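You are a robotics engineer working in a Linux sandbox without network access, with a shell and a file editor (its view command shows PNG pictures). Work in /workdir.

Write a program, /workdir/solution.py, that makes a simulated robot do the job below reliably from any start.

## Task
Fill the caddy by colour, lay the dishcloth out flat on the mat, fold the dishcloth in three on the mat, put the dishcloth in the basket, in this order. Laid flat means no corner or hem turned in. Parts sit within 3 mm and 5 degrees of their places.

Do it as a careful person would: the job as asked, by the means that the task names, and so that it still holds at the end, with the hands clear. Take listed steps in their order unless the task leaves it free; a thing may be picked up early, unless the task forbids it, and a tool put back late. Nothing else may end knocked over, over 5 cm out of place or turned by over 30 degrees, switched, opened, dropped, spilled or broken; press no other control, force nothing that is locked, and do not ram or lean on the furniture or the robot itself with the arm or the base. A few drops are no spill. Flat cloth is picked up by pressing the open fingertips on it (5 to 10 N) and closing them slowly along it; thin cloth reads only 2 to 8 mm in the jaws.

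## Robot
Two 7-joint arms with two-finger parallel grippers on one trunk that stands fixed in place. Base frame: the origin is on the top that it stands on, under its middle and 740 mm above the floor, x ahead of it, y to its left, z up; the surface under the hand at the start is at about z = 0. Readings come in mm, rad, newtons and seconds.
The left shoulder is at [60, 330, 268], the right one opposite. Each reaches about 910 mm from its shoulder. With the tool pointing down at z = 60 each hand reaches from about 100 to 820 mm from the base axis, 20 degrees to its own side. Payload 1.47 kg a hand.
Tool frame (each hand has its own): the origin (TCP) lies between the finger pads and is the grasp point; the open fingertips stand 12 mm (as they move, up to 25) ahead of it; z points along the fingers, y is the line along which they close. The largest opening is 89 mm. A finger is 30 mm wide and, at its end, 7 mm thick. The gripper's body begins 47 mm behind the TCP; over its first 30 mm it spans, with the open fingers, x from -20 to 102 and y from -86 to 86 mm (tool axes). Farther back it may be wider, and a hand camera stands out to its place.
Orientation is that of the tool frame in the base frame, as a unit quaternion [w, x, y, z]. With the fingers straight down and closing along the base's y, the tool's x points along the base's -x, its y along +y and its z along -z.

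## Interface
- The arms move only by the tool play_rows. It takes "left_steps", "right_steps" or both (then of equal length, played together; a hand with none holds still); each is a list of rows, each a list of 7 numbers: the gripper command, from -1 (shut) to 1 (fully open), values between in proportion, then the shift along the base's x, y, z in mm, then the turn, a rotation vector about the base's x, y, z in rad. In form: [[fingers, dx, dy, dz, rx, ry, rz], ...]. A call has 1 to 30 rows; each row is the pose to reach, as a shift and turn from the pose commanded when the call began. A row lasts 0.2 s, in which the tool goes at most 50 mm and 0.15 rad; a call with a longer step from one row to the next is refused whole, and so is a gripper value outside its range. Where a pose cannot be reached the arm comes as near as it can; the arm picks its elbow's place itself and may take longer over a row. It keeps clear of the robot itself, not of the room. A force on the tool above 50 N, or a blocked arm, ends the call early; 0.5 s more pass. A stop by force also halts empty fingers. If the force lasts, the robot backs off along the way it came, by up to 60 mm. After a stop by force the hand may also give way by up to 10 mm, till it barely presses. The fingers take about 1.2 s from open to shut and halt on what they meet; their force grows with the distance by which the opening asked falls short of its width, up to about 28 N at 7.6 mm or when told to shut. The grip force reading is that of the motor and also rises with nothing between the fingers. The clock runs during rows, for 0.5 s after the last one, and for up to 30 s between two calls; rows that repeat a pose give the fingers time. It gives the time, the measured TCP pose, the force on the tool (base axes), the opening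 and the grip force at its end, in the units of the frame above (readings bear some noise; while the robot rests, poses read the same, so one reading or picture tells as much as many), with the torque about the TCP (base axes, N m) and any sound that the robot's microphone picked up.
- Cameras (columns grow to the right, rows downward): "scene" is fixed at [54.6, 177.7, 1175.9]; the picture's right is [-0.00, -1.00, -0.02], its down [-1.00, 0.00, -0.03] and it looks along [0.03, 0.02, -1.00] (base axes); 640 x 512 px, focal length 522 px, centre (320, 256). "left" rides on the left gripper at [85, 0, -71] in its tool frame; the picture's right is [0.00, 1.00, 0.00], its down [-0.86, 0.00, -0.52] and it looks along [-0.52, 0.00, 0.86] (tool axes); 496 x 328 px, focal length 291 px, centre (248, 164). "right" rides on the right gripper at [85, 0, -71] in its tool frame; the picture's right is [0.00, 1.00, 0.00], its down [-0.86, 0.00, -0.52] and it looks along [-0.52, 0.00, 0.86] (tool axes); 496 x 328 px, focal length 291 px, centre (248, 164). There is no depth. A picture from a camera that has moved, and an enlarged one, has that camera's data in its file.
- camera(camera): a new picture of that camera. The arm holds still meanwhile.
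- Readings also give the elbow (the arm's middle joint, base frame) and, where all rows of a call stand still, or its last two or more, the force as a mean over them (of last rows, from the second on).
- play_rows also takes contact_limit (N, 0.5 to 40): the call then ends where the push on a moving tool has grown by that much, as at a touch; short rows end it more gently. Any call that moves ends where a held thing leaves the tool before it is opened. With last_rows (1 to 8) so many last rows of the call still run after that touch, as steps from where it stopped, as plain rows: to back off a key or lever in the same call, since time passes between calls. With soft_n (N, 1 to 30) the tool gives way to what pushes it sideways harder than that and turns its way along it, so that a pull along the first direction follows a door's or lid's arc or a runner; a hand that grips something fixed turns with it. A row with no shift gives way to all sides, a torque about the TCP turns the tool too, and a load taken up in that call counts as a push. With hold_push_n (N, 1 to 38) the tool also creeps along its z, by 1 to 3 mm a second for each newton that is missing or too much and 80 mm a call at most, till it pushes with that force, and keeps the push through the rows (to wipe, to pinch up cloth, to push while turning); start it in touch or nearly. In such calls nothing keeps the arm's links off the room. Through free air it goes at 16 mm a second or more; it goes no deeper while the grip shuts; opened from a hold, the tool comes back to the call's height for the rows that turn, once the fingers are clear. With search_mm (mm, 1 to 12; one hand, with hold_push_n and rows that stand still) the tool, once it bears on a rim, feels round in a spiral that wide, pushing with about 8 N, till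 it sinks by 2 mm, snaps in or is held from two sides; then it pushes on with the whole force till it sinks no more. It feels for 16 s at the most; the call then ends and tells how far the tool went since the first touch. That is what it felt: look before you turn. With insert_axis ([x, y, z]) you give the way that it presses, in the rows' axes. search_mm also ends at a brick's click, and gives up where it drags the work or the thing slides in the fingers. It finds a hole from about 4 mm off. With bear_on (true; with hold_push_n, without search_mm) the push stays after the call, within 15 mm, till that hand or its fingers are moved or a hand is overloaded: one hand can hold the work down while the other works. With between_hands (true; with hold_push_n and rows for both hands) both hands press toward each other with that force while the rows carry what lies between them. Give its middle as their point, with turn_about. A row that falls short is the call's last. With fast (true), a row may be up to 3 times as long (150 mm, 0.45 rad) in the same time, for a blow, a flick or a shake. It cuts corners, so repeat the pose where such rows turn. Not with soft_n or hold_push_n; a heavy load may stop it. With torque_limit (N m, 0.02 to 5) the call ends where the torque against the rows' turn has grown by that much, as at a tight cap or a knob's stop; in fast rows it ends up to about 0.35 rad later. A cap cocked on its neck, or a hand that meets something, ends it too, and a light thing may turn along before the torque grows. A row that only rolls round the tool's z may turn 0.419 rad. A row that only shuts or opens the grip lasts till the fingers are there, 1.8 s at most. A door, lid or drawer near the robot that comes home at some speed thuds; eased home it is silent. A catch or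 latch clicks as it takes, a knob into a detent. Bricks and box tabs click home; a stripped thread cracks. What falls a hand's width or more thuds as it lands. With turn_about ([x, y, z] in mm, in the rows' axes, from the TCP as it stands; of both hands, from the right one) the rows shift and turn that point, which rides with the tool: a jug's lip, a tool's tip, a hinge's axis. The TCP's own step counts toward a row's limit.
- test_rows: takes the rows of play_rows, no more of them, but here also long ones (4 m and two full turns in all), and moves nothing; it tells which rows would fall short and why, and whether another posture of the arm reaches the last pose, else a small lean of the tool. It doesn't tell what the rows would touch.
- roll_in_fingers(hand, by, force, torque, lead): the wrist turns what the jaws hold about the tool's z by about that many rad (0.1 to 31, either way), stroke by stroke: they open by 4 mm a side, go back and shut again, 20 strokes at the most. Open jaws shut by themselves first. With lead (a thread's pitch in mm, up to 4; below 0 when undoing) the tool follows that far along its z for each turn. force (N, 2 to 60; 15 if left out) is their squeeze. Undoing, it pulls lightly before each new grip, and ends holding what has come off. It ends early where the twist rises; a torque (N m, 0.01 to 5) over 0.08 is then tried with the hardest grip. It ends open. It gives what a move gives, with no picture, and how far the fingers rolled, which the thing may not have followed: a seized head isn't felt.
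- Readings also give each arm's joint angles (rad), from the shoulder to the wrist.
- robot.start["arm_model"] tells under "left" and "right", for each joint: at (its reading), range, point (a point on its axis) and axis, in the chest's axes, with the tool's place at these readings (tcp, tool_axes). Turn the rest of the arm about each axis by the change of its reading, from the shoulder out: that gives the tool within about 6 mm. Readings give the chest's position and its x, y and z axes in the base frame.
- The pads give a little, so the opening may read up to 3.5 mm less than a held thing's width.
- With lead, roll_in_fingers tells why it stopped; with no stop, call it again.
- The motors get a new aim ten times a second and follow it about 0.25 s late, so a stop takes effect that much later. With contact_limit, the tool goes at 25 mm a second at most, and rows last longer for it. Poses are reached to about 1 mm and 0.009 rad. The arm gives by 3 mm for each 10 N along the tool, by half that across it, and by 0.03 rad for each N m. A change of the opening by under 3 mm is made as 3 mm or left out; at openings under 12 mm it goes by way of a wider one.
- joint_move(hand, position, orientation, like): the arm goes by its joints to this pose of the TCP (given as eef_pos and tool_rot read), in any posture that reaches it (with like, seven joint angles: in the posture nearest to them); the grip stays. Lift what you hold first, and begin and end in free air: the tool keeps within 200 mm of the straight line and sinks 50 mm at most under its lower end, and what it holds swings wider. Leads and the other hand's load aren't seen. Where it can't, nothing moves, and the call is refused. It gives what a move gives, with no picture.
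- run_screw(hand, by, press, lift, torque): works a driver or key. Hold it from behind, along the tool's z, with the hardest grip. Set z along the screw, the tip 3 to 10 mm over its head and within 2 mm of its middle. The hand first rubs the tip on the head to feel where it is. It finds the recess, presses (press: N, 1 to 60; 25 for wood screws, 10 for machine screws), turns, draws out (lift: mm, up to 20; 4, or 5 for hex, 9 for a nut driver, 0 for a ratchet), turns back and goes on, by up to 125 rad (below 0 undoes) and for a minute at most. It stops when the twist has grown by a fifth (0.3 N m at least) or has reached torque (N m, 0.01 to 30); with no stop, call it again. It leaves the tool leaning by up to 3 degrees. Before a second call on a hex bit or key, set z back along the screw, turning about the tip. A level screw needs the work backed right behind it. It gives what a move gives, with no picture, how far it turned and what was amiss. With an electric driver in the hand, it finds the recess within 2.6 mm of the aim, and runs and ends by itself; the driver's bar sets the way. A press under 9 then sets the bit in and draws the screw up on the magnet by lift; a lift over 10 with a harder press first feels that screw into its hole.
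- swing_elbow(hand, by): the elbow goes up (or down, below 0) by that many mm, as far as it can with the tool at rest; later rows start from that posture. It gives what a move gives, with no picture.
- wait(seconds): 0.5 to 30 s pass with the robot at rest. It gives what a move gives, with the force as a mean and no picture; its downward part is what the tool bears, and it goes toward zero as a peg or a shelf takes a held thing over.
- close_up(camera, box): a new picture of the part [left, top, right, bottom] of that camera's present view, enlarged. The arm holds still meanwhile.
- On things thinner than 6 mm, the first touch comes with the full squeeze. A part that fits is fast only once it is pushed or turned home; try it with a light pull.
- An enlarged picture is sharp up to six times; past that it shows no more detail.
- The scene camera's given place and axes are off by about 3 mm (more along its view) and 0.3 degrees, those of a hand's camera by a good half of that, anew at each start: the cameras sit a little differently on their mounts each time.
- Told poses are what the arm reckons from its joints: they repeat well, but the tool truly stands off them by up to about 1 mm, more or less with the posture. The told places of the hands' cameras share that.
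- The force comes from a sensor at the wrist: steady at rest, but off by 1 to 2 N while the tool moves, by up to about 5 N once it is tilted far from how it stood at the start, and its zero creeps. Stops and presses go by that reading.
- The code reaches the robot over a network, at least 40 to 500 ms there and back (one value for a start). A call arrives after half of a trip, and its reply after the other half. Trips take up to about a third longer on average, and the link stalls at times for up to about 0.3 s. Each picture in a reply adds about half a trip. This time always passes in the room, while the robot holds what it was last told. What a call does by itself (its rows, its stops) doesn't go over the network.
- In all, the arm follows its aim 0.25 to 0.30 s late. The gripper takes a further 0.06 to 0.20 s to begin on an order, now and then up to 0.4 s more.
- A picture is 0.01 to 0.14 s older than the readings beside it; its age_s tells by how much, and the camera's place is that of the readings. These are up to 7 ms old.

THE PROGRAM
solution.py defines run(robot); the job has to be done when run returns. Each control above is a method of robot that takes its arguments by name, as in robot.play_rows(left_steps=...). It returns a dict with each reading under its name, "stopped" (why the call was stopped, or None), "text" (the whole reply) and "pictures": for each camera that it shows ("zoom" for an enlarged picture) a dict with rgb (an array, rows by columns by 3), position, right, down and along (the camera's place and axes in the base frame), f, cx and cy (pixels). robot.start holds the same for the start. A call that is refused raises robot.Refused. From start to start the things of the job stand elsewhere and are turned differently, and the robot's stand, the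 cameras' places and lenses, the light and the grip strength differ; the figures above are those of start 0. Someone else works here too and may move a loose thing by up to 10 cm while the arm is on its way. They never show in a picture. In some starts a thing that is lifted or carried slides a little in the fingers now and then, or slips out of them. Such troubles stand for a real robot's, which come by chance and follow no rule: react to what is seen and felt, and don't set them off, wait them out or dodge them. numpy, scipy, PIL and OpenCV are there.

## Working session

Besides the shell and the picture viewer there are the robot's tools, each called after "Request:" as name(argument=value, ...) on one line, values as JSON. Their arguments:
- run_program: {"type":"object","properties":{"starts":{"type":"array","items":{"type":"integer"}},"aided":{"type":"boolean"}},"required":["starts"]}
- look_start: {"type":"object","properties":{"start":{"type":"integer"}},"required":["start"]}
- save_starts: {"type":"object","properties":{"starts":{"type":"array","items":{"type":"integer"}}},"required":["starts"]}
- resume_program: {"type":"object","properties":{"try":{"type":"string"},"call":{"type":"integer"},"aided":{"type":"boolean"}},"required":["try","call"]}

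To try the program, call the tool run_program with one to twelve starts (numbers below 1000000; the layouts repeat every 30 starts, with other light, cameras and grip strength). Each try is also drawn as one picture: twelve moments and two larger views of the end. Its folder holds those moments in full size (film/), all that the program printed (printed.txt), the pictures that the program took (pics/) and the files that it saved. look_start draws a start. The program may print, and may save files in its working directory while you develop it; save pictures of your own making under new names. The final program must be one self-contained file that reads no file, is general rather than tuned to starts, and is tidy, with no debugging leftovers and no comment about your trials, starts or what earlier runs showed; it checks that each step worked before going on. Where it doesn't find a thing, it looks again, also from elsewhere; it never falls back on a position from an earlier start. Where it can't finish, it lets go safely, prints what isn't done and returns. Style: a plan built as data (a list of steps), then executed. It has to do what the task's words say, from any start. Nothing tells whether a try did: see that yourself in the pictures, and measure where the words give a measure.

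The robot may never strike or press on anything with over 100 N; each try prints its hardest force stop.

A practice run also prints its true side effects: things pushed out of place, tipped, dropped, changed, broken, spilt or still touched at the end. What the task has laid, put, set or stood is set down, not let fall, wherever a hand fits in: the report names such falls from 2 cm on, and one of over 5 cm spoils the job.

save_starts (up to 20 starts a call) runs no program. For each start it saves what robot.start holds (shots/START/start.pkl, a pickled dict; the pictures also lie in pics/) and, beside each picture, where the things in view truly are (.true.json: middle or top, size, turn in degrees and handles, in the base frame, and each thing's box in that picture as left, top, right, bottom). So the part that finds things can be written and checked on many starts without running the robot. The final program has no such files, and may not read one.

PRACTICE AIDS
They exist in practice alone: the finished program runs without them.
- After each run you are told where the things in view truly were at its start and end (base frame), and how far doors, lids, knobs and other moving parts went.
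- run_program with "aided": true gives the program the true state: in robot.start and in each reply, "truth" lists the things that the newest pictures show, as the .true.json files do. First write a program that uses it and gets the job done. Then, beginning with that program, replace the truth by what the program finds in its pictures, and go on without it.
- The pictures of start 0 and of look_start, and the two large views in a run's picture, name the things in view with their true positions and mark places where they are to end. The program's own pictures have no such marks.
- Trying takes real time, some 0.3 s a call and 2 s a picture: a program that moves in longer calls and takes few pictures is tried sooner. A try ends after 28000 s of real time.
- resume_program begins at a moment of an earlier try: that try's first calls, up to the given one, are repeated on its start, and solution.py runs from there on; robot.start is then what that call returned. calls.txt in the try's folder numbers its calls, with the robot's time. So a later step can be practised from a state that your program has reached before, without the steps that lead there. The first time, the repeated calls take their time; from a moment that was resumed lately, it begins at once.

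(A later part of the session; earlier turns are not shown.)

Request:
run_program(starts=[48,49,50,51,52,53,54,55,56,57,58,59], aided=true)

```text
start 48: the program ran to its end; ended at 832 s after 419 calls; force stops 0; side effects: none; picture: runs/056_start48/film.png
truly, at the start (base frame, mm): mint tin middle [222.0, -127.0, 36.0], turned 122.0 degrees; assam tin middle [447.0, -129.0, 36.0], turned 49.0 degrees; rooibos tin middle [122.0, -130.0, 36.0], turned 164.0 degrees; camomile tin middle [367.0, -133.0, 36.0], turned 73.0 degrees; jasmine tin middle [300.0, -124.0, 36.0], turned 96.0 degrees; dishcloth middle [274.0, 580.0, 23.0], its own corners [[144.0, 505.0, 9.0], [392.0, 526.0, 13.0], [404.0, 659.0, 9.0], [152.0, 653.0, 9.0]], 32% lying open; mat top [280.0, 180.0, 3.0], turned 90.0 degrees; cloth basket top [248.0, 584.0, 8.0], turned 88.0 degrees; tea caddy middle [295.0, -225.0, 14.0], turned 90.0 degrees; basket middle [248.0, 584.0, 21.0], turned 88.0 degrees
truly, at the end (base frame, mm): mint tin middle [411.0, -237.0, 42.0], turned 117.0 degrees; assam tin middle [353.0, -238.0, 42.0], turned 45.0 degrees; rooibos tin middle [295.0, -238.0, 42.0], turned 164.0 degrees; camomile tin middle [236.0, -237.0, 42.0], turned 73.0 degrees; jasmine tin middle [179.0, -237.0, 42.0], turned 96.0 degrees; dishcloth middle [248.0, 207.0, 6.0], its own corners [[177.0, -55.0, 16.0], [380.0, 290.0, 8.0], [210.0, 434.0, 28.0], [400.0, 119.0, 8.0]], 58% lying open; mat top [280.0, 180.0, 3.0], turned 90.0 degrees; basket middle [248.0, 583.0, 21.0], turned 88.0 degrees
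Done: find the mat
Setback: a tin slid in the fingers
Setback: a tin slid in the fingers
Setback: a tin slid in the fingers
Setback: a tin slid in the fingers
Done: fill the caddy by colour
206 ([119, 203, 250, 140, 397, 409, 818], 0.63) [[190, 345, 5], [178, -71, 4], [393, 23, 4], [244, 403, 4]] [416 235 408  79] open 0.64 top 44.0
238 ([283, 291, 300, 406, 411, 416, 686], 0.95) [[451, 408, 4], [439, -14, 4], [149, -16, 13], [160, 392, 13]] [422 290 408 292] open 0.99 top 13.0
Done: lay the dishcloth out flat
256 ([300, 306, 307, 154, 165, 171, 697], 0.39) [[458, 162, 4], [446, 6, 4], [152, 4, 9], [166, 170, 10]] [156 294 167 292] open 0.41 top 25.0
279 ([283, 351, 367, 111, 291, 298, 1125], 0.77) [[169, 341, 30], [532, 187, -22], [419, -78, 9], [260, 113, 4]] [398 290 249 247] open 0.83 top 32.0
Setback: a corner of the cloth could not be pinched
297 ([71, 127, 154, 194, 242, 281, 2541], 0.26) [[345, 139, 4], [383, 85, 34], [327, 241, 40], [461, -24, 19]] [ 73 166 298 201] open 0.28 top 51.0
320 ([234, 288, 295, 358, 374, 399, 867], 0.84) [[442, 2, 8], [378, 411, 4], [162, 368, 4], [159, 4, 7]] [414 220 364 283] open 0.87 top 40.0
351 ([289, 295, 300, 406, 411, 413, 638], 0.96) [[167, -17, 15], [167, 388, 13], [452, 407, 7], [453, -7, 8]] [405 286 414 286] open 1.0 top 16.0
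Done: lay the dishcloth out flat
369 ([295, 304, 308, 148, 161, 167, 829], 0.38) [[163, 4, 14], [179, 165, 13], [465, 155, 9], [451, 10, 8]] [162 286 146 288] open 0.4 top 26.0
392 ([161, 209, 263, 116, 289, 311, 518], 0.5) [[438, 123, 14], [287, 116, 10], [168, 364, 11], [317, 385, 8]] [151 275 151 289] open 0.52 top 35.0
419 ([33, 167, 209, 211, 345, 470, 2237], 0.55) [[177, -55, 16], [380, 290, 8], [210, 434, 28], [400, 119, 8]] [400 224 368 283] open 0.58 top 36.0
Not done: lay the dishcloth out flat
Not done: fold the dishcloth in three
Not done: put the dishcloth in the basket

start 49: the program ran to its end; ended at 470 s after 263 calls; force stops 0; side effects: none; picture: runs/056_start49/film.png
truly, at the start (base frame, mm): mint tin middle [222.0, -125.0, 36.0], turned 125.0 degrees; assam tin middle [438.0, -137.0, 36.0], turned 52.0 degrees; rooibos tin middle [124.0, -126.0, 36.0], turned 127.0 degrees; camomile tin middle [366.0, -114.0, 36.0], turned 73.0 degrees; jasmine tin middle [301.0, -135.0, 36.0], turned 87.0 degrees; dishcloth middle [213.0, 562.0, 23.0], its own corners [[92.0, 472.0, 9.0], [336.0, 520.0, 13.0], [333.0, 654.0, 9.0], [83.0, 620.0, 9.0]], 33% lying open; cloth basket top [186.0, 562.0, 8.0], turned 94.0 degrees; basket middle [186.0, 562.0, 21.0], turned 94.0 degrees; tea caddy middle [295.0, -225.0, 14.0], turned 90.0 degrees
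truly, at the end (base frame, mm): mint tin middle [411.0, -238.0, 42.0], turned 125.0 degrees; assam tin middle [353.0, -238.0, 42.0], turned 52.0 degrees; rooibos tin middle [295.0, -238.0, 42.0], turned 127.0 degrees; camomile tin middle [236.0, -238.0, 42.0], turned 81.0 degrees; jasmine tin middle [179.0, -238.0, 42.0], turned 87.0 degrees; dishcloth middle [184.0, 561.0, 13.0], its own corners [[325.0, 648.0, 9.0], [329.0, 547.0, 9.0], [59.0, 472.0, 13.0], [45.0, 614.0, 36.0]], 34% lying open; mat top [280.0, 180.0, 3.0], turned 90.0 degrees; cloth basket top [187.0, 561.0, 8.0], turned 95.0 degrees; tea caddy middle [295.0, -225.0, 14.0], turned 90.0 degrees; basket middle [187.0, 561.0, 21.0], turned 95.0 degrees
Done: find the mat
Setback: a tin slid in the fingers
Setback: a tin slid in the fingers
Done: fill the caddy by colour
165 ([107, 202, 239, 162, 382, 409, 782], 0.61) [[166, 351, 5], [195, -50, 4], [388, 48, 4], [202, 410, 4]] [402 216 407  69] open 0.62 top 47.0
197 ([284, 290, 299, 407, 410, 416, 725], 0.95) [[452, 410, 4], [440, -7, 4], [150, -14, 14], [165, 398, 17]] [417 290 412 288] open 0.99 top 17.0
Done: lay the dishcloth out flat
215 ([295, 302, 304, 147, 153, 159, 729], 0.37) [[449, 162, 15], [440, 11, 4], [148, 5, 10], [160, 159, 20]] [152 292 155 289] open 0.39 top 22.0
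Done: fold the dishcloth in three
227 ([278, 284, 285, 147, 153, 159, 734], 0.34) [[508, 136, 1], [512, -17, -5], [223, -40, 10], [221, 114, 23]] [153 290 155 289] open 0.39 top 23.0
238 ([263, 272, 273, 147, 152, 159, 692], 0.33) [[517, 134, -5], [521, -18, -15], [238, -49, 11], [232, 105, 24]] [152 286 155 288] open 0.39 top 24.0
247 scooped 4.1 [529.1  41.1] 5
263 B ([286, 301, 303, 126, 131, 142, 673], 0.31) [[325, 648, 9], [329, 547, 9], [59, 472, 13], [45, 614, 36]] [101 280 145 283] open 0.34 top 36.0
Done: put the dishcloth in the basket

start 50: the program ran to its end; ended at 509 s after 253 calls; force stops 0; side effects: none; picture: runs/056_start50/film.png
truly, at the start (base frame, mm): mint tin middle [222.0, -133.0, 36.0], turned 127.0 degrees; assam tin middle [435.0, -125.0, 36.0], turned 50.0 degrees; rooibos tin middle [90.0, -127.0, 36.0], turned 176.0 degrees; camomile tin middle [363.0, -133.0, 36.0], turned 86.0 degrees; jasmine tin middle [294.0, -112.0, 36.0], turned 103.0 degrees; dishcloth middle [264.0, 590.0, 23.0], its own corners [[157.0, 485.0, 9.0], [391.0, 566.0, 13.0], [371.0, 698.0, 9.0], [128.0, 630.0, 9.0]], 32% lying open; mat top [280.0, 180.0, 3.0], turned 90.0 degrees; cloth basket top [238.0, 587.0, 8.0], turned 102.0 degrees; basket middle [238.0, 587.0, 21.0], turned 102.0 degrees; tea caddy middle [295.0, -225.0, 14.0], turned 90.0 degrees
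truly, at the end (base frame, mm): assam tin middle [353.0, -237.0, 42.0], turned 50.0 degrees; rooibos tin middle [295.0, -236.0, 42.0], turned 175.0 degrees; camomile tin middle [236.0, -237.0, 42.0], turned 85.0 degrees; jasmine tin middle [179.0, -237.0, 42.0], turned 103.0 degrees; dishcloth middle [234.0, 578.0, 13.0], its own corners [[65.0, 603.0, 24.0], [110.0, 478.0, 18.0], [393.0, 546.0, 9.0], [335.0, 689.0, 15.0]], 38% lying open; mat top [280.0, 180.0, 3.0], turned 90.0 degrees; cloth basket top [238.0, 586.0, 8.0], turned 102.0 degrees; tea caddy middle [295.0, -225.0, 14.0], turned 90.0 degrees; basket middle [238.0, 586.0, 21.0], turned 102.0 degrees
Done: find the mat
Done: fill the caddy by colour
131 ([84, 162, 202, 243, 395, 411, 1417], 0.53) [[218, 342, 4], [174, -72, 5], [328, 109, 4], [279, 392, 4]] [416 238 287  79] open 0.54 top 42.0
157 ([172, 207, 226, 227, 392, 398, 780], 0.64) [[344, 390, 4], [430, 1, 4], [322, 85, 9], [229, 333, 6]] [398 137 265 128] open 0.65 top 36.0
188 ([286, 295, 301, 409, 416, 420, 555], 0.97) [[167, 397, 15], [173, -18, 16], [458, -28, 4], [455, 391, 4]] [415 285 419 288] open 1.0 top 17.0
Done: lay the dishcloth out flat
206 ([299, 311, 313, 150, 155, 159, 707], 0.37) [[173, 149, 33], [178, -2, 13], [465, -8, 4], [459, 146, 9]] [152 287 154 287] open 0.39 top 33.0
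Done: fold the dishcloth in three
217 ([284, 293, 298, 149, 151, 157, 628], 0.35) [[200, 126, 24], [215, -28, 12], [507, -20, 1], [486, 132, 5]] [155 292 153 287] open 0.39 top 24.0
228 ([271, 280, 285, 147, 151, 157, 657], 0.34) [[212, 118, 24], [229, -35, 12], [519, -25, -6], [498, 127, 6]] [154 291 154 287] open 0.39 top 24.0
237 scooped 3.5 [519.7  33.8] 1
253 B ([293, 307, 309, 133, 150, 153, 815], 0.35) [[65, 603, 24], [110, 478, 18], [393, 546, 9], [335, 689, 15]] [133 291 154 284] open 0.38 top 29.0
Done: put the dishcloth in the basket

start 51: the program ran to its end; ended at 437 s after 217 calls; force stops 0; side effects: none; picture: runs/056_start51/film.png
truly, at the start (base frame, mm): mint tin middle [222.0, -125.0, 36.0], turned 125.0 degrees; assam tin middle [441.0, -137.0, 36.0], turned 47.0 degrees; rooibos tin middle [99.0, -139.0, 36.0], turned 134.0 degrees; camomile tin middle [354.0, -127.0, 36.0], turned 89.0 degrees; jasmine tin middle [286.0, -118.0, 36.0], turned 93.0 degrees; dishcloth middle [260.0, 591.0, 23.0], its own corners [[126.0, 523.0, 9.0], [374.0, 529.0, 13.0], [395.0, 661.0, 9.0], [143.0, 671.0, 9.0]], 32% lying open; mat top [280.0, 180.0, 3.0], turned 90.0 degrees; cloth basket top [234.0, 596.0, 8.0], turned 85.0 degrees; basket middle [234.0, 596.0, 21.0], turned 85.0 degrees; tea caddy middle [295.0, -225.0, 14.0], turned 90.0 degrees
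truly, at the end (base frame, mm): mint tin middle [411.0, -237.0, 42.0], turned 126.0 degrees; assam tin middle [352.0, -237.0, 42.0], turned 47.0 degrees; rooibos tin middle [294.0, -237.0, 42.0], turned 135.0 degrees; camomile tin middle [237.0, -237.0, 42.0], turned 90.0 degrees; jasmine tin middle [180.0, -236.0, 42.0], turned 94.0 degrees; dishcloth middle [242.0, 589.0, 14.0], its own corners [[400.0, 643.0, 9.0], [369.0, 507.0, 10.0], [108.0, 529.0, 14.0], [113.0, 662.0, 26.0]], 34% lying open; mat top [280.0, 180.0, 3.0], turned 90.0 degrees; cloth basket top [234.0, 595.0, 8.0], turned 85.0 degrees; tea caddy middle [295.0, -225.0, 14.0], turned 90.0 degrees; basket middle [234.0, 595.0, 21.0], turned 85.0 degrees
Done: find the mat
Done: fill the caddy by colour
131 ([82, 198, 242, 126, 347, 398, 863], 0.57) [[238, 344, 4], [190, -57, 10], [388, 56, 4], [202, 405, 4]] [404 228 395  71] open 0.59 top 43.0
163 ([291, 298, 303, 412, 416, 422, 723], 0.99) [[449, 419, 4], [456, 0, 4], [170, -16, 16], [162, 398, 16]] [419 287 414 288] open 1.0 top 16.0
Done: lay the dishcloth out flat
181 ([300, 307, 312, 135, 149, 155, 793], 0.36) [[452, 176, 4], [452, 22, 5], [159, 9, 7], [167, 140, 25]] [154 293 132 288] open 0.37 top 34.0
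Done: fold the dishcloth in three
192 ([263, 273, 275, 131, 149, 156, 555], 0.31) [[516, 149, -4], [522, -4, -16], [237, -32, 7], [236, 100, 24]] [154 287 133 286] open 0.37 top 34.0
201 scooped 3.5 [530.8  62.1] 8
217 B ([291, 301, 305, 127, 132, 138, 805], 0.31) [[400, 643, 9], [369, 507, 10], [108, 529, 14], [113, 662, 26]] [139 262 134 288] open 0.34 top 37.0
Done: put the dishcloth in the basket

start 52: the program ran to its end; ended at 503 s after 245 calls; force stops 0; side effects: none; picture: runs/056_start52/film.png
truly, at the start (base frame, mm): mint tin middle [222.0, -125.0, 36.0], turned 125.0 degrees; assam tin middle [449.0, -129.0, 36.0], turned 51.0 degrees; rooibos tin middle [121.0, -127.0, 36.0], turned 143.0 degrees; camomile tin middle [360.0, -139.0, 36.0], turned 87.0 degrees; jasmine tin middle [291.0, -117.0, 36.0], turned 96.0 degrees; dishcloth middle [188.0, 595.0, 23.0], its own corners [[55.0, 526.0, 9.0], [303.0, 535.0, 13.0], [322.0, 667.0, 9.0], [70.0, 674.0, 9.0]], 32% lying open; mat top [280.0, 180.0, 3.0], turned 90.0 degrees; cloth basket top [162.0, 600.0, 8.0], turned 85.0 degrees; basket middle [162.0, 600.0, 21.0], turned 85.0 degrees; tea caddy middle [295.0, -225.0, 14.0], turned 90.0 degrees
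truly, at the end (base frame, mm): mint tin middle [411.0, -237.0, 42.0], turned 124.0 degrees; assam tin middle [354.0, -237.0, 42.0], turned 52.0 degrees; rooibos tin middle [294.0, -237.0, 42.0], turned 143.0 degrees; camomile tin middle [236.0, -237.0, 42.0], turned 84.0 degrees; jasmine tin middle [180.0, -237.0, 42.0], turned 97.0 degrees; dishcloth middle [166.0, 598.0, 13.0], its own corners [[324.0, 655.0, 11.0], [303.0, 521.0, 9.0], [27.0, 525.0, 14.0], [42.0, 661.0, 37.0]], 35% lying open; mat top [280.0, 180.0, 3.0], turned 90.0 degrees; cloth basket top [162.0, 600.0, 8.0], turned 85.0 degrees; tea caddy middle [295.0, -225.0, 14.0], turned 90.0 degrees; basket middle [162.0, 600.0, 21.0], turned 85.0 degrees
Done: find the mat
Setback: a tin slid in the fingers
Done: fill the caddy by colour
148 ([83, 199, 238, 161, 358, 406, 723], 0.61) [[191, 346, 4], [183, -71, 5], [376, 67, 4], [176, 408, 5]] [417 237 395  64] open 0.63 top 39.0
180 ([292, 297, 301, 410, 414, 420, 666], 0.98) [[454, 416, 4], [454, -6, 4], [165, -14, 13], [165, 398, 16]] [422 289 412 290] open 1.0 top 17.0
Done: lay the dishcloth out flat
198 ([300, 310, 312, 144, 150, 155, 710], 0.37) [[467, 146, 11], [453, 6, 4], [161, 0, 10], [177, 157, 17]] [141 292 158 290] open 0.39 top 23.0
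Done: fold the dishcloth in three
209 ([279, 288, 290, 146, 150, 154, 696], 0.34) [[515, 128, 5], [513, -13, -1], [223, -37, 9], [227, 120, 19]] [141 291 157 288] open 0.39 top 21.0
220 ([264, 274, 276, 147, 149, 154, 682], 0.32) [[526, 126, 4], [523, -15, -15], [238, -46, 9], [239, 111, 18]] [142 288 157 288] open 0.38 top 22.0
229 scooped 3.5 [526.5  41.5] 4
245 B ([296, 307, 310, 118, 134, 138, 657], 0.32) [[324, 655, 11], [303, 521, 9], [27, 525, 14], [42, 661, 37]] [136 276 139 283] open 0.35 top 37.0
Done: put the dishcloth in the basket

start 53: the program ran to its end; ended at 428 s after 226 calls; force stops 0; side effects: none; picture: runs/056_start53/film.png
truly, at the start (base frame, mm): mint tin middle [223.0, -122.0, 36.0], turned 137.0 degrees; assam tin middle [440.0, -132.0, 36.0], turned 51.0 degrees; rooibos tin middle [118.0, -115.0, 36.0], turned 151.0 degrees; camomile tin middle [364.0, -138.0, 36.0], turned 97.0 degrees; jasmine tin middle [293.0, -125.0, 36.0], turned 100.0 degrees; dishcloth middle [318.0, 592.0, 23.0], its own corners [[192.0, 509.0, 9.0], [438.0, 544.0, 13.0], [443.0, 677.0, 9.0], [192.0, 658.0, 9.0]], 32% lying open; cloth basket top [291.0, 594.0, 8.0], turned 91.0 degrees; basket middle [291.0, 594.0, 21.0], turned 91.0 degrees; tea caddy middle [295.0, -225.0, 14.0], turned 90.0 degrees
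truly, at the end (base frame, mm): mint tin middle [410.0, -237.0, 42.0], turned 131.0 degrees; assam tin middle [354.0, -236.0, 42.0], turned 51.0 degrees; rooibos tin middle [295.0, -237.0, 42.0], turned 151.0 degrees; camomile tin middle [237.0, -237.0, 42.0], turned 97.0 degrees; jasmine tin middle [180.0, -237.0, 42.0], turned 100.0 degrees; dishcloth middle [286.0, 590.0, 13.0], its own corners [[420.0, 678.0, 16.0], [432.0, 531.0, 9.0], [157.0, 517.0, 9.0], [146.0, 621.0, 29.0]], 35% lying open; mat top [280.0, 180.0, 3.0], turned 90.0 degrees; cloth basket top [291.0, 591.0, 8.0], turned 91.0 degrees; tea caddy middle [295.0, -225.0, 14.0], turned 90.0 degrees; basket middle [291.0, 591.0, 21.0], turned 91.0 degrees
Done: find the mat
Done: fill the caddy by colour
140 ([81, 181, 229, 194, 414, 426, 1074], 0.6) [[238, 346, 4], [182, -66, 4], [388, 46, 4], [280, 399, 4]] [416 234 369  68] open 0.61 top 45.0
172 ([288, 293, 299, 406, 413, 420, 619], 0.96) [[457, 407, 4], [445, -14, 4], [154, -13, 12], [168, 395, 15]] [421 291 408 289] open 0.99 top 17.0
Done: lay the dishcloth out flat
190 ([301, 303, 306, 135, 148, 155, 607], 0.35) [[447, 160, 7], [444, 5, 4], [150, 7, 9], [157, 138, 27]] [155 294 132 292] open 0.37 top 35.0
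Done: fold the dishcloth in three
202 ([273, 278, 278, 133, 147, 153, 614], 0.32) [[510, 130, 2], [517, -24, -4], [225, -35, 8], [224, 97, 27]] [154 292 133 289] open 0.37 top 35.0
211 scooped 3.7 [521.9  37.4] 4
226 B ([289, 291, 295, 137, 142, 145, 614], 0.33) [[420, 678, 16], [432, 531, 9], [157, 517, 9], [146, 621, 29]] [148 275 106 280] open 0.35 top 32.0
Done: put the dishcloth in the basket

start 54: the program ran to its end; ended at 484 s after 222 calls; force stops 0; side effects: none; picture: runs/056_start54/film.png
truly, at the start (base frame, mm): mint tin middle [222.0, -125.0, 36.0], turned 125.0 degrees; assam tin middle [435.0, -125.0, 36.0], turned 50.0 degrees; rooibos tin middle [132.0, -128.0, 36.0], turned 146.0 degrees; camomile tin middle [364.0, -133.0, 36.0], turned 67.0 degrees; jasmine tin middle [285.0, -136.0, 36.0], turned 92.0 degrees; dishcloth middle [213.0, 594.0, 23.0], its own corners [[68.0, 555.0, 9.0], [312.0, 511.0, 13.0], [359.0, 636.0, 9.0], [114.0, 696.0, 9.0]], 32% lying open; mat top [280.0, 180.0, 3.0], turned 90.0 degrees; cloth basket top [189.0, 604.0, 8.0], turned 73.0 degrees; basket middle [189.0, 604.0, 21.0], turned 73.0 degrees; tea caddy middle [295.0, -225.0, 14.0], turned 90.0 degrees
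truly, at the end (base frame, mm): mint tin middle [412.0, -238.0, 42.0], turned 125.0 degrees; assam tin middle [354.0, -237.0, 42.0], turned 51.0 degrees; rooibos tin middle [295.0, -237.0, 42.0], turned 145.0 degrees; camomile tin middle [237.0, -236.0, 42.0], turned 67.0 degrees; jasmine tin middle [180.0, -237.0, 42.0], turned 96.0 degrees; dishcloth middle [193.0, 607.0, 13.0], its own corners [[361.0, 630.0, 9.0], [305.0, 499.0, 9.0], [41.0, 581.0, 17.0], [87.0, 704.0, 38.0]], 35% lying open; mat top [280.0, 180.0, 3.0], turned 90.0 degrees; cloth basket top [188.0, 604.0, 8.0], turned 73.0 degrees; tea caddy middle [295.0, -225.0, 14.0], turned 90.0 degrees; basket middle [188.0, 604.0, 21.0], turned 73.0 degrees
Done: find the mat
Done: fill the caddy by colour
136 ([100, 194, 231, 181, 382, 403, 1112], 0.6) [[199, 347, 4], [188, -62, 4], [373, 61, 4], [201, 404, 4]] [409 222 384  57] open 0.62 top 39.0
168 ([290, 294, 299, 399, 409, 418, 700], 0.95) [[447, 416, 4], [454, -4, 4], [173, -12, 18], [161, 388, 16]] [420 281 400 288] open 0.99 top 18.0
Done: lay the dishcloth out flat
186 ([300, 307, 310, 136, 147, 152, 880], 0.35) [[459, 166, 4], [447, 14, 4], [158, 8, 14], [172, 139, 32]] [152 289 133 290] open 0.37 top 32.0
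Done: fold the dishcloth in three
197 ([264, 270, 274, 135, 145, 153, 573], 0.31) [[520, 138, -14], [517, -14, -18], [236, -35, 12], [242, 97, 32]] [152 283 134 285] open 0.37 top 32.0
206 scooped 3.4 [529.5  44.2] 5
222 B ([289, 303, 305, 130, 135, 142, 709], 0.32) [[361, 630, 9], [305, 499, 9], [41, 581, 17], [87, 704, 38]] [142 277 133 285] open 0.35 top 40.0
Done: put the dishcloth in the basket

start 55: the program ran to its end; ended at 464 s after 226 calls; force stops 0; side effects: none; picture: runs/056_start55/film.png
truly, at the start (base frame, mm): mint tin middle [222.0, -127.0, 36.0], turned 125.0 degrees; assam tin middle [442.0, -128.0, 36.0], turned 46.0 degrees; rooibos tin middle [132.0, -128.0, 36.0], turned 144.0 degrees; camomile tin middle [357.0, -139.0, 36.0], turned 85.0 degrees; jasmine tin middle [293.0, -143.0, 36.0], turned 92.0 degrees; dishcloth middle [299.0, 586.0, 23.0], its own corners [[159.0, 531.0, 9.0], [406.0, 514.0, 13.0], [439.0, 644.0, 9.0], [189.0, 677.0, 9.0]], 32% lying open; mat top [280.0, 180.0, 3.0], turned 90.0 degrees; cloth basket top [273.0, 594.0, 8.0], turned 79.0 degrees; basket middle [273.0, 594.0, 21.0], turned 79.0 degrees
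truly, at the end (base frame, mm): mint tin middle [412.0, -238.0, 42.0], turned 126.0 degrees; assam tin middle [353.0, -237.0, 42.0], turned 47.0 degrees; rooibos tin middle [296.0, -237.0, 42.0], turned 145.0 degrees; camomile tin middle [238.0, -237.0, 42.0], turned 84.0 degrees; jasmine tin middle [180.0, -236.0, 42.0], turned 92.0 degrees; dishcloth middle [264.0, 585.0, 12.0], its own corners [[427.0, 645.0, 9.0], [392.0, 504.0, 15.0], [102.0, 534.0, 11.0], [140.0, 671.0, 27.0]], 38% lying open; mat top [280.0, 180.0, 3.0], turned 90.0 degrees; cloth basket top [273.0, 593.0, 8.0], turned 79.0 degrees; tea caddy middle [295.0, -225.0, 14.0], turned 90.0 degrees; basket middle [273.0, 593.0, 21.0], turned 79.0 degrees
Done: find the mat
Done: fill the caddy by colour
128 ([94, 191, 207, 319, 388, 415, 2792], 0.59) [[239, 345, 4], [189, -56, 5], [348, 90, 4], [318, 394, 4]] [404 216 305  93] open 0.6 top 38.0
160 ([287, 294, 300, 408, 413, 418, 704], 0.97) [[427, 428, 4], [446, 10, 11], [160, -12, 16], [143, 399, 16]] [418 287 411 286] open 1.0 top 16.0
Done: lay the dishcloth out flat
178 ([297, 309, 313, 148, 155, 163, 932], 0.38) [[450, 178, 4], [438, 27, 11], [148, 10, 11], [162, 159, 35]] [152 290 152 290] open 0.39 top 35.0
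Done: fold the dishcloth in three
190 ([278, 289, 292, 147, 152, 161, 857], 0.35) [[510, 151, -4], [512, 1, 1], [222, -30, 9], [226, 120, 36]] [150 292 152 288] open 0.4 top 36.0
201 ([265, 277, 281, 147, 153, 161, 850], 0.34) [[518, 149, -7], [522, -1, -11], [236, -39, 9], [237, 110, 36]] [150 289 151 287] open 0.39 top 36.0
210 scooped 3.9 [524.3  54.1] 5
226 B ([302, 308, 313, 138, 143, 151, 1031], 0.35) [[427, 645, 9], [392, 504, 15], [102, 534, 11], [140, 671, 27]] [145 292 143 289] open 0.38 top 30.0
Done: put the dishcloth in the basket

start 56: the program ran to its end; ended at 546 s after 260 calls; force stops 0; side effects: none; picture: runs/056_start56/film.png
truly, at the start (base frame, mm): mint tin middle [222.0, -125.0, 36.0], turned 125.0 degrees; assam tin middle [434.0, -124.0, 36.0], turned 44.0 degrees; rooibos tin middle [105.0, -114.0, 36.0], turned 144.0 degrees; camomile tin middle [364.0, -125.0, 36.0], turned 80.0 degrees; jasmine tin middle [290.0, -140.0, 36.0], turned 95.0 degrees; dishcloth middle [297.0, 609.0, 23.0], its own corners [[190.0, 504.0, 9.0], [424.0, 585.0, 13.0], [404.0, 717.0, 9.0], [161.0, 650.0, 9.0]], 32% lying open; mat top [280.0, 180.0, 3.0], turned 90.0 degrees; cloth basket top [271.0, 606.0, 8.0], turned 102.0 degrees; basket middle [271.0, 606.0, 21.0], turned 102.0 degrees; tea caddy middle [295.0, -225.0, 14.0], turned 90.0 degrees
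truly, at the end (base frame, mm): mint tin middle [410.0, -238.0, 42.0], turned 125.0 degrees; assam tin middle [353.0, -238.0, 42.0], turned 44.0 degrees; rooibos tin middle [295.0, -238.0, 42.0], turned 145.0 degrees; camomile tin middle [238.0, -237.0, 42.0], turned 81.0 degrees; jasmine tin middle [179.0, -237.0, 42.0], turned 95.0 degrees; dishcloth middle [276.0, 605.0, 13.0], its own corners [[110.0, 647.0, 18.0], [164.0, 495.0, 21.0], [435.0, 569.0, 9.0], [391.0, 710.0, 19.0]], 38% lying open; mat top [280.0, 180.0, 3.0], turned 90.0 degrees; cloth basket top [271.0, 606.0, 8.0], turned 102.0 degrees; tea caddy middle [295.0, -225.0, 14.0], turned 90.0 degrees; basket middle [271.0, 606.0, 21.0], turned 102.0 degrees
Done: find the mat
Done: fill the caddy by colour
130 ([121, 184, 234, 105, 403, 415, 658], 0.59) [[303, 324, 4], [172, -73, 6], [387, 46, 4], [237, 414, 4]] [418 246 397 112] open 0.61 top 26.0
145 missed left 0.0 [ 368.3  274.3   20.6 -235.5   -0.1    0.1]
163 ([129, 175, 249, 89, 380, 412, 735], 0.62) [[276, 467, 1], [417, 85, 4], [192, -39, 10], [316, 351, 5]] [407 257 409 123] open 0.66 top 22.0
195 ([287, 293, 298, 403, 412, 417, 555], 0.96) [[168, 398, 17], [169, -17, 16], [454, -33, 4], [454, 389, 4]] [415 286 422 286] open 1.0 top 17.0
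Done: lay the dishcloth out flat
213 ([301, 307, 309, 146, 151, 155, 661], 0.37) [[174, 159, 19], [166, 3, 14], [455, -15, 4], [461, 135, 4]] [156 290 150 288] open 0.39 top 22.0
Done: fold the dishcloth in three
224 ([295, 297, 298, 147, 151, 157, 635], 0.36) [[204, 131, 19], [208, -26, 16], [497, -29, 1], [489, 123, 2]] [157 289 152 286] open 0.38 top 23.0
235 ([266, 268, 270, 143, 150, 156, 643], 0.32) [[231, 113, 19], [238, -43, 16], [510, -42, -22], [516, 108, -7]] [156 275 151 286] open 0.38 top 23.0
244 scooped 3.9 [533.2  20.3] 0
260 B ([292, 302, 305, 148, 151, 156, 705], 0.36) [[110, 647, 18], [164, 495, 21], [435, 569, 9], [391, 710, 19]] [161 281 148 288] open 0.38 top 29.0
Done: put the dishcloth in the basket

start 57: the program ran to its end; ended at 443 s after 230 calls; force stops 0; side effects: none; picture: runs/056_start57/film.png
truly, at the start (base frame, mm): mint tin middle [225.0, -119.0, 36.0], turned 122.0 degrees; assam tin middle [443.0, -136.0, 36.0], turned 59.0 degrees; rooibos tin middle [89.0, -116.0, 36.0], turned 133.0 degrees; camomile tin middle [359.0, -130.0, 36.0], turned 52.0 degrees; jasmine tin middle [291.0, -140.0, 36.0], turned 101.0 degrees; dishcloth middle [249.0, 570.0, 23.0], its own corners [[112.0, 506.0, 9.0], [361.0, 505.0, 13.0], [385.0, 636.0, 9.0], [133.0, 653.0, 9.0]], 33% lying open; mat top [280.0, 180.0, 3.0], turned 90.0 degrees; cloth basket top [223.0, 576.0, 8.0], turned 83.0 degrees; basket middle [223.0, 576.0, 21.0], turned 83.0 degrees; tea caddy middle [295.0, -225.0, 14.0], turned 90.0 degrees
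truly, at the end (base frame, mm): mint tin middle [412.0, -237.0, 42.0], turned 122.0 degrees; assam tin middle [353.0, -237.0, 42.0], turned 48.0 degrees; rooibos tin middle [293.0, -237.0, 42.0], turned 133.0 degrees; camomile tin middle [235.0, -236.0, 42.0], turned 51.0 degrees; jasmine tin middle [178.0, -237.0, 42.0], turned 101.0 degrees; dishcloth middle [229.0, 568.0, 14.0], its own corners [[371.0, 627.0, 27.0], [372.0, 489.0, 9.0], [79.0, 501.0, 13.0], [92.0, 630.0, 20.0]], 36% lying open; mat top [280.0, 180.0, 3.0], turned 90.0 degrees; cloth basket top [223.0, 575.0, 8.0], turned 83.0 degrees; tea caddy middle [295.0, -225.0, 14.0], turned 90.0 degrees; basket middle [223.0, 575.0, 21.0], turned 83.0 degrees
Done: find the mat
Done: fill the caddy by colour
132 ([97, 205, 237, 160, 383, 408, 749], 0.6) [[234, 337, 4], [183, -76, 4], [385, 36, 4], [222, 400, 4]] [416 231 399  64] open 0.61 top 39.0
164 ([291, 297, 302, 408, 414, 420, 664], 0.98) [[448, 419, 4], [449, -3, 4], [159, -10, 13], [161, 398, 17]] [422 290 408 288] open 1.0 top 17.0
Done: lay the dishcloth out flat
182 ([306, 309, 310, 146, 150, 155, 659], 0.37) [[449, 146, 23], [453, 6, 4], [162, -8, 12], [163, 125, 28]] [141 291 134 287] open 0.39 top 28.0
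Done: fold the dishcloth in three
194 ([282, 288, 293, 141, 150, 154, 625], 0.34) [[509, 121, 15], [523, -17, -9], [236, -54, 10], [224, 80, 28]] [141 290 136 288] open 0.39 top 28.0
205 ([267, 274, 279, 144, 150, 154, 696], 0.33) [[523, 115, 13], [521, -22, -31], [251, -62, 10], [238, 72, 28]] [144 276 136 289] open 0.38 top 28.0
214 scooped 3.5 [527.8  35.9] 7
230 B ([289, 295, 298, 131, 141, 150, 617], 0.33) [[371, 627, 27], [372, 489, 9], [79, 501, 13], [92, 630, 20]] [139 293 130 279] open 0.36 top 34.0
Done: put the dishcloth in the basket

start 58: the program ran to its end; ended at 429 s after 214 calls; force stops 0; side effects: none; picture: runs/056_start58/film.png
truly, at the start (base frame, mm): mint tin middle [222.0, -125.0, 36.0], turned 125.0 degrees; assam tin middle [448.0, -121.0, 36.0], turned 58.0 degrees; rooibos tin middle [116.0, -122.0, 36.0], turned 146.0 degrees; camomile tin middle [361.0, -136.0, 36.0], turned 69.0 degrees; jasmine tin middle [293.0, -123.0, 36.0], turned 97.0 degrees; dishcloth middle [276.0, 609.0, 23.0], its own corners [[157.0, 517.0, 9.0], [399.0, 571.0, 13.0], [394.0, 704.0, 9.0], [145.0, 665.0, 9.0]], 32% lying open; cloth basket top [249.0, 609.0, 8.0], turned 96.0 degrees; basket middle [249.0, 609.0, 21.0], turned 96.0 degrees; tea caddy middle [295.0, -225.0, 14.0], turned 90.0 degrees
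truly, at the end (base frame, mm): mint tin middle [412.0, -238.0, 42.0], turned 126.0 degrees; assam tin middle [353.0, -237.0, 42.0], turned 59.0 degrees; rooibos tin middle [295.0, -237.0, 42.0], turned 147.0 degrees; camomile tin middle [237.0, -237.0, 42.0], turned 70.0 degrees; jasmine tin middle [180.0, -237.0, 42.0], turned 98.0 degrees; dishcloth middle [243.0, 614.0, 12.0], its own corners [[381.0, 705.0, 9.0], [395.0, 564.0, 11.0], [114.0, 525.0, 11.0], [103.0, 659.0, 36.0]], 35% lying open; mat top [280.0, 180.0, 3.0], turned 90.0 degrees; cloth basket top [249.0, 608.0, 8.0], turned 96.0 degrees; tea caddy middle [295.0, -225.0, 14.0], turned 90.0 degrees; basket middle [249.0, 608.0, 21.0], turned 96.0 degrees
Done: find the mat
Done: fill the caddy by colour
128 ([96, 196, 241, 156, 380, 412, 828], 0.59) [[214, 343, 6], [187, -54, 4], [390, 31, 5], [222, 402, 4]] [398 220 407  60] open 0.6 top 45.0
160 ([293, 298, 303, 412, 416, 419, 715], 0.99) [[452, 415, 4], [457, -3, 6], [170, -19, 17], [164, 396, 16]] [418 288 415 289] open 1.0 top 17.0
Done: lay the dishcloth out flat
178 ([299, 307, 310, 145, 152, 159, 723], 0.37) [[459, 167, 5], [455, 16, 6], [164, -1, 9], [173, 145, 31]] [151 292 148 288] open 0.38 top 31.0
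Done: fold the dishcloth in three
189 ([271, 281, 283, 146, 152, 157, 667], 0.33) [[514, 142, 1], [519, -7, -11], [234, -42, 9], [231, 103, 32]] [150 288 147 287] open 0.38 top 32.0
198 scooped 4.0 [521.   50.5] 6
214 B ([297, 301, 305, 133, 139, 142, 699], 0.33) [[381, 705, 9], [395, 564, 11], [114, 525, 11], [103, 659, 36]] [142 284 137 283] open 0.35 top 36.0
Done: put the dishcloth in the basket

start 59: the program ran to its end; ended at 227 s after 177 calls; force stops 0; side effects: none; picture: runs/056_start59/film.png
truly, at the start (base frame, mm): mint tin middle [222.0, -125.0, 36.0], turned 125.0 degrees; assam tin middle [434.0, -120.0, 36.0], turned 44.0 degrees; rooibos tin middle [75.0, -102.0, 36.0], turned 131.0 degrees; camomile tin middle [363.0, -116.0, 36.0], turned 72.0 degrees; jasmine tin middle [296.0, -118.0, 36.0], turned 97.0 degrees; dishcloth middle [268.0, 566.0, 23.0], its own corners [[150.0, 472.0, 9.0], [392.0, 529.0, 13.0], [385.0, 662.0, 9.0], [136.0, 620.0, 9.0]], 32% lying open; mat top [280.0, 180.0, 3.0], turned 90.0 degrees; cloth basket top [241.0, 566.0, 8.0], turned 96.0 degrees; basket middle [241.0, 566.0, 21.0], turned 96.0 degrees; tea caddy middle [295.0, -225.0, 14.0], turned 90.0 degrees
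truly, at the end (base frame, mm): mint tin middle [222.0, -125.0, 36.0], turned 125.0 degrees; assam tin middle [434.0, -120.0, 36.0], turned 44.0 degrees; rooibos tin middle [-15.0, -94.0, 36.0], turned 135.0 degrees; camomile tin middle [238.0, -237.0, 42.0], turned 72.0 degrees; jasmine tin middle [179.0, -238.0, 42.0], turned 98.0 degrees; dishcloth middle [268.0, 566.0, 23.0], its own corners [[150.0, 472.0, 9.0], [392.0, 529.0, 13.0], [385.0, 662.0, 9.0], [136.0, 620.0, 9.0]], 32% lying open; mat top [280.0, 180.0, 3.0], turned 90.0 degrees; cloth basket top [241.0, 566.0, 8.0], turned 96.0 degrees; tea caddy middle [295.0, -225.0, 14.0], turned 90.0 degrees
Done: find the mat
Setback: a tin slid in the fingers
Setback: a tin slid in the fingers
93 SHORT left [ -17.5  -94.2   92.  -180.     0.     0. ] [  -3.2  -94.1   99.1 -180.1    0.1   -0. ]
95 SHORT left [ -17.5  -94.2   27.  -180.     0.     0. ] [  -2.8  -93.9   97.6 -180.1    0.     0. ]
101 SHORT left [ -18.2  -94.5   92.  -180.     0.     0. ] [  -5.7  -94.3   98.3 -180.1    0.1   -0. ]
103 SHORT left [ -18.2  -94.5   27.  -180.     0.     0. ] [  -5.2  -94.4   98.5 -180.1    0.     0. ]
109 SHORT left [ -17.8  -94.2   92.  -180.     0.     0. ] [  -3.6  -94.1   98.4 -180.1    0.1    0.1]
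111 SHORT left [ -17.8  -94.2   27.  -180.     0.     0. ] [  -3.6  -94.1   97.  -180.     0.     0. ]
Setback: a tin could not be gripped
Setback: the caddy and its five tins are not all in sight
Setback: the caddy and its five tins are not all in sight
Setback: the caddy and its five tins are not all in sight
Setback: the caddy and its five tins are not all in sight
Setback: the caddy and its five tins are not all in sight
Setback: the caddy and its five tins are not all in sight
Setback: the caddy and its five tins are not all in sight
Not done: fill the caddy by colour
Not done: lay the dishcloth out flat
Not done: fold the dishcloth in three
Not done: put the dishcloth in the basket
```

```bash
cd /workdir; ls; wc -l src/*; cat src/a_motion.py
```

```text
dev
mk.sh
pics
runs
shots
solution.py
src
start0
  231 src/a_motion.py
  370 src/b_vision.py
  211 src/c_tins.py
  369 src/d_cloth.py
   54 src/e_plan.py
 1235 total
import collections
import itertools
import math

import cv2
import numpy as np
from scipy import ndimage as ndi
from scipy.sparse.csgraph import shortest_path
from scipy.spatial.transform import Rotation

HANDS = ('left', 'right')
ARM_BASE = {'left': np.array([60.0, 330.0]), 'right': np.array([60.0, -330.0])}
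SHOULDER_Z = 268
TIP = 25                      # fingertips ahead of the TCP
OPEN_SHORTER = 13             # by so much less when the jaws are wide open
WRIST = 272                   # wrist centre behind the fingertips
WRIST_OFFSET = 76
OPEN = 89
POINTING_DOWN = Rotation.from_quat([0, 1, 0, 0])


# ---------------------------------------------------------------- geometry

def unit(degrees):
    return np.array([math.cos(math.radians(degrees)), math.sin(math.radians(degrees))])


def heading(v):
    return math.degrees(math.atan2(v[1], v[0]))


def length(v):
    return float(np.linalg.norm(v))


def left_of(v):
    return np.array([-v[1], v[0]])


def turn_between(first, second):
    return (heading(second) - heading(first) + 180) % 360 - 180


def pose(xy, z, yaw, lean=(0, 0)):
    """Where the fingertips are, in mm, and how the hand is turned, in degrees.

    At yaw 0 the jaws close along y and the camera is on the side of -x. The fingers point
    toward the lean.
    """
    return np.array([xy[0], xy[1], z, yaw, lean[0], lean[1]], float)


def lean_rotation(lean):
    return Rotation.from_rotvec(np.radians([lean[1], -lean[0], 0]))


def tool_frame(p):
    turn = lean_rotation(p[4:]) * Rotation.from_euler('z', p[3], degrees=True) * POINTING_DOWN
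    return p[:3] - turn.apply([0, 0, TIP]), turn


def view_pose(xy, height, yaw):
    """The pose in which the hand's camera looks straight down on xy."""
    return pose(np.asarray(xy) + 23 * unit(yaw), height - 126, yaw, -31 * unit(yaw))


def within_reach(hand, p):
    """The pose, leaned as far as it takes to reach it with the elbow clear of the wall behind."""
    out = p[:2] - ARM_BASE[hand]
    radius = length(out)
    out = out / radius
    extra = np.array(sorted(np.arange(-45, 60, 0.5), key=abs))
    inward, across = np.radians(extra - p[4:] @ out), math.radians(p[4:] @ left_of(out))
    wrist_out = np.hypot(radius + WRIST * np.sin(inward), WRIST * math.sin(across)) - WRIST_OFFSET * np.cos(inward)
    wrist_up = p[2] + WRIST * np.cos(np.hypot(inward, across)) + WRIST_OFFSET * np.sin(inward) - SHOULDER_Z
    nearest = np.interp(wrist_up, [20, 150], [175, np.interp(abs(heading(out)), [60, 72], [245, 110])])
    fits = (wrist_out >= nearest) & (np.hypot(wrist_out, wrist_up) < 625)
    return np.r_[p[:4], p[4:] - extra[np.argmax(fits)] * out]


def can_pinch(hand, xy, slack=0):
    """Whether the hand reaches a place on the table with its fingers pointing straight down."""
    return 280 - slack < length(xy - ARM_BASE[hand]) < 680 + slack


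def rows_between(first, second, mm, degrees=7.5):
    """How many rows of at most so many mm and degrees lead from some poses to others."""
    way = second - first
    return math.ceil(max(np.linalg.norm(way[:, :3], axis=1).max() / mm, np.linalg.norm(way[:, 3:], axis=1).max() / degrees))


def way_round(start, goal, obstacles, clearance):
    """The corners of the shortest way to a goal that keeps clear of some points, or None."""
    obstacles = np.array(obstacles)
    corners = [point + 1.15 * clearance * unit(angle) for point in obstacles for angle in range(0, 360, 45)]
    low = np.minimum(start, goal) - [10, 5]
    points = np.array([start, goal] + [point for point in corners if (point > low).all()])
    needed = np.minimum(clearance, np.linalg.norm(points[:2, None] - obstacles, axis=2).min(0) - 1)
    shares = np.linspace(0, 1, 60)[:, None, None]
    costs = [[length(b - a) + 20 if (np.linalg.norm(a + shares * (b - a) - obstacles, axis=2) > needed).all() else 0
              for b in points] for a in points]
    before = shortest_path(np.array(costs), indices=1, return_predecessors=True)[1]
    way = [0]
    while before[way[-1]] >= 0:
        way.append(before[way[-1]])
    return list(points[way[1:]]) or None


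def yaw_margin(hand, xy, yaw):
    """Degrees that the last wrist joint has left at this yaw."""
    return 170 - abs(yaw - heading(np.asarray(xy) - ARM_BASE[hand]) + 180)


def best_yaw(hand, stations, present, period=180):
    """The offset, in whole periods, that suits a series of (place, yaw) best."""
    def cost(offset):
        margin = min(yaw_margin(hand, xy, yaw + offset) for xy, yaw in stations)
        camera = min(length(xy - 95 * unit(yaw + offset) - base) for xy, yaw in stations for base in ARM_BASE.values())
        return 20 * max(0, 15 - margin) + 20 * max(0, 150 - camera) + abs(stations[0][1] + offset - present)
    return min(range(-720, 540, period), key=cost)


# ---------------------------------------------------------------- motion

class Arms:
    """Both arms, moved by fingertip poses."""

    def __init__(self, robot):
        self.robot = robot
        self.readings = dict(robot.start)
        self.opening = {hand: OPEN for hand in HANDS}
        self.yaw = {hand: 0.0 for hand in HANDS}

    def note(self, reply):
        self.readings.update(reply)
        return reply

    def frame(self, hand):
        w, x, y, z = self.readings[hand + '_tool_rot']
        return np.array(self.readings[hand + '_eef_pos'], float), Rotation.from_quat([x, y, z, w])

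    def pose(self, hand):
        tcp, turn = self.frame(hand)
        along = turn.apply([0, 0, 1.0])
        sideways = length(along[:2])
        lean = along[:2] / max(sideways, 1e-9) * math.degrees(math.atan2(sideways, -along[2]))
        yaw = heading((lean_rotation(lean).inv() * turn).apply([-1.0, 0, 0]))
        return np.r_[tcp + TIP * along, yaw + 360 * round((self.yaw[hand] - yaw) / 360), lean]

    def gap(self, hand):
        return self.readings[hand + '_finger_gap']

    def force(self, hand):
        return np.array(self.readings[hand + '_contact_force'], float)

    def raised(self, hand, by):
        return self.pose(hand) + [0, 0, by, 0, 0, 0]

    def poses(self, hands):
        return np.array([self.pose(hand) for hand in hands])

    def rows(self, ways, step):
        """Poses, one per row and hand, that lead the hands together through their waypoints."""
        here = self.poses(ways)
        rows = [here]
        for there in np.array(list(ways.values())).transpose(1, 0, 2):
            fine = [np.array([within_reach(hand, p) for hand, p in zip(ways, sample)])
                    for sample in np.linspace(here, there, max(rows_between(here, there, 4, 1), 1) + 1)[1:]]
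            for sample, following in zip(fine, fine[1:] + [None]):
                if following is None or rows_between(rows[-1], following, step) > 1:
                    rows += list(np.linspace(rows[-1], sample, max(rows_between(rows[-1], sample, step), 1) + 1)[1:])
            here = there
        return rows[1:]

    def move(self, ways, step=44, opening=None, shutting=False, pause=0, rest=0, **options):
        """Takes each hand through its list of poses. Returns why it stopped early, or None.

        The jaws go to their opening at once, or shut evenly on the way.
        """
        rows = self.rows(ways, step)
        shares = np.linspace(1, 0, len(rows) + 1)[1:] if shutting else []
        rows = [self.poses(ways)] * pause + rows + rows[-1:] * rest
        start = dict(self.opening)
        if shutting or opening is not None:
            self.opening.update(dict.fromkeys(ways, opening or 0))
        while rows:
            here = self.poses(ways)
            lead = list(np.linspace(here, rows[0], rows_between(here, rows[0], 47, 8) + 1)[1:-1])[:20]
            batch, rows = lead + rows[:30 - len(lead)], rows[30 - len(lead):]
            steps = {}
            for i, hand in enumerate(ways):
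                tcp, turn = self.frame(hand)
                openings = itertools.chain(np.multiply(shares, start[hand]).tolist(), itertools.repeat(self.opening[hand]))
                steps[hand + '_steps'] = [
                    [2 * gap / OPEN - 1, *(p - tcp).tolist(), *(r * turn.inv()).as_rotvec().tolist()]
                    for gap, (p, r) in zip(openings, (tool_frame(row[i]) for row in batch))]
                self.yaw[hand] = batch[len(batch) // 2][i][3]
            stopped = self.note(self.robot.play_rows(**steps, **options))['stopped']
            self.yaw.update({hand: self.pose(hand)[3] for hand in ways})
            if stopped:
                return stopped
        return None

    def go(self, hand, *poses, **options):
        return self.move({hand: poses}, **options)

    def swing(self, hand, goal):
        """Takes the left or right arm to a pose by its joints, so that its elbow points straight back from the hand."""
        tcp, turn = tool_frame(within_reach(hand, goal))
        bearing = math.radians(heading(goal[:2] - ARM_BASE[hand]))
        posture = [-bearing if hand == 'left' else bearing, -0.6, 0, 2, 0, 1.7, math.radians(goal[3] + 180) - bearing]
        self.yaw[hand] = goal[3]
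        return self.note(self.robot.joint_move(hand=hand, position=tcp.tolist(), orientation=np.roll(turn.as_quat(), 1).tolist(),
                                               like=posture))['stopped']

    def centre_elbow(self, hand):
        """Brings an elbow that has drifted to one side back over its arm's base."""
        if abs(self.readings[hand + '_joint angles'][2]) > 0.4:
            self.swing(hand, self.pose(hand))

    def jaws(self, hands, openings, **options):
        """Takes the jaws through these openings, one a row, with the hands at rest."""
        rows = [[2 * float(opening) / OPEN - 1, 0, 0, 0, 0, 0, 0] for opening in openings]
        self.opening.update(dict.fromkeys(hands, float(openings[-1])))
        return self.note(self.robot.play_rows(**{hand + '_steps': rows for hand in hands}, **options))['stopped']

    def picture(self, hand, box=None):
        if box is None:
            return self.note(self.robot.camera(camera=hand))['pictures'][hand]
        return self.note(self.robot.close_up(camera=hand, box=box))['pictures']['zoom']
```

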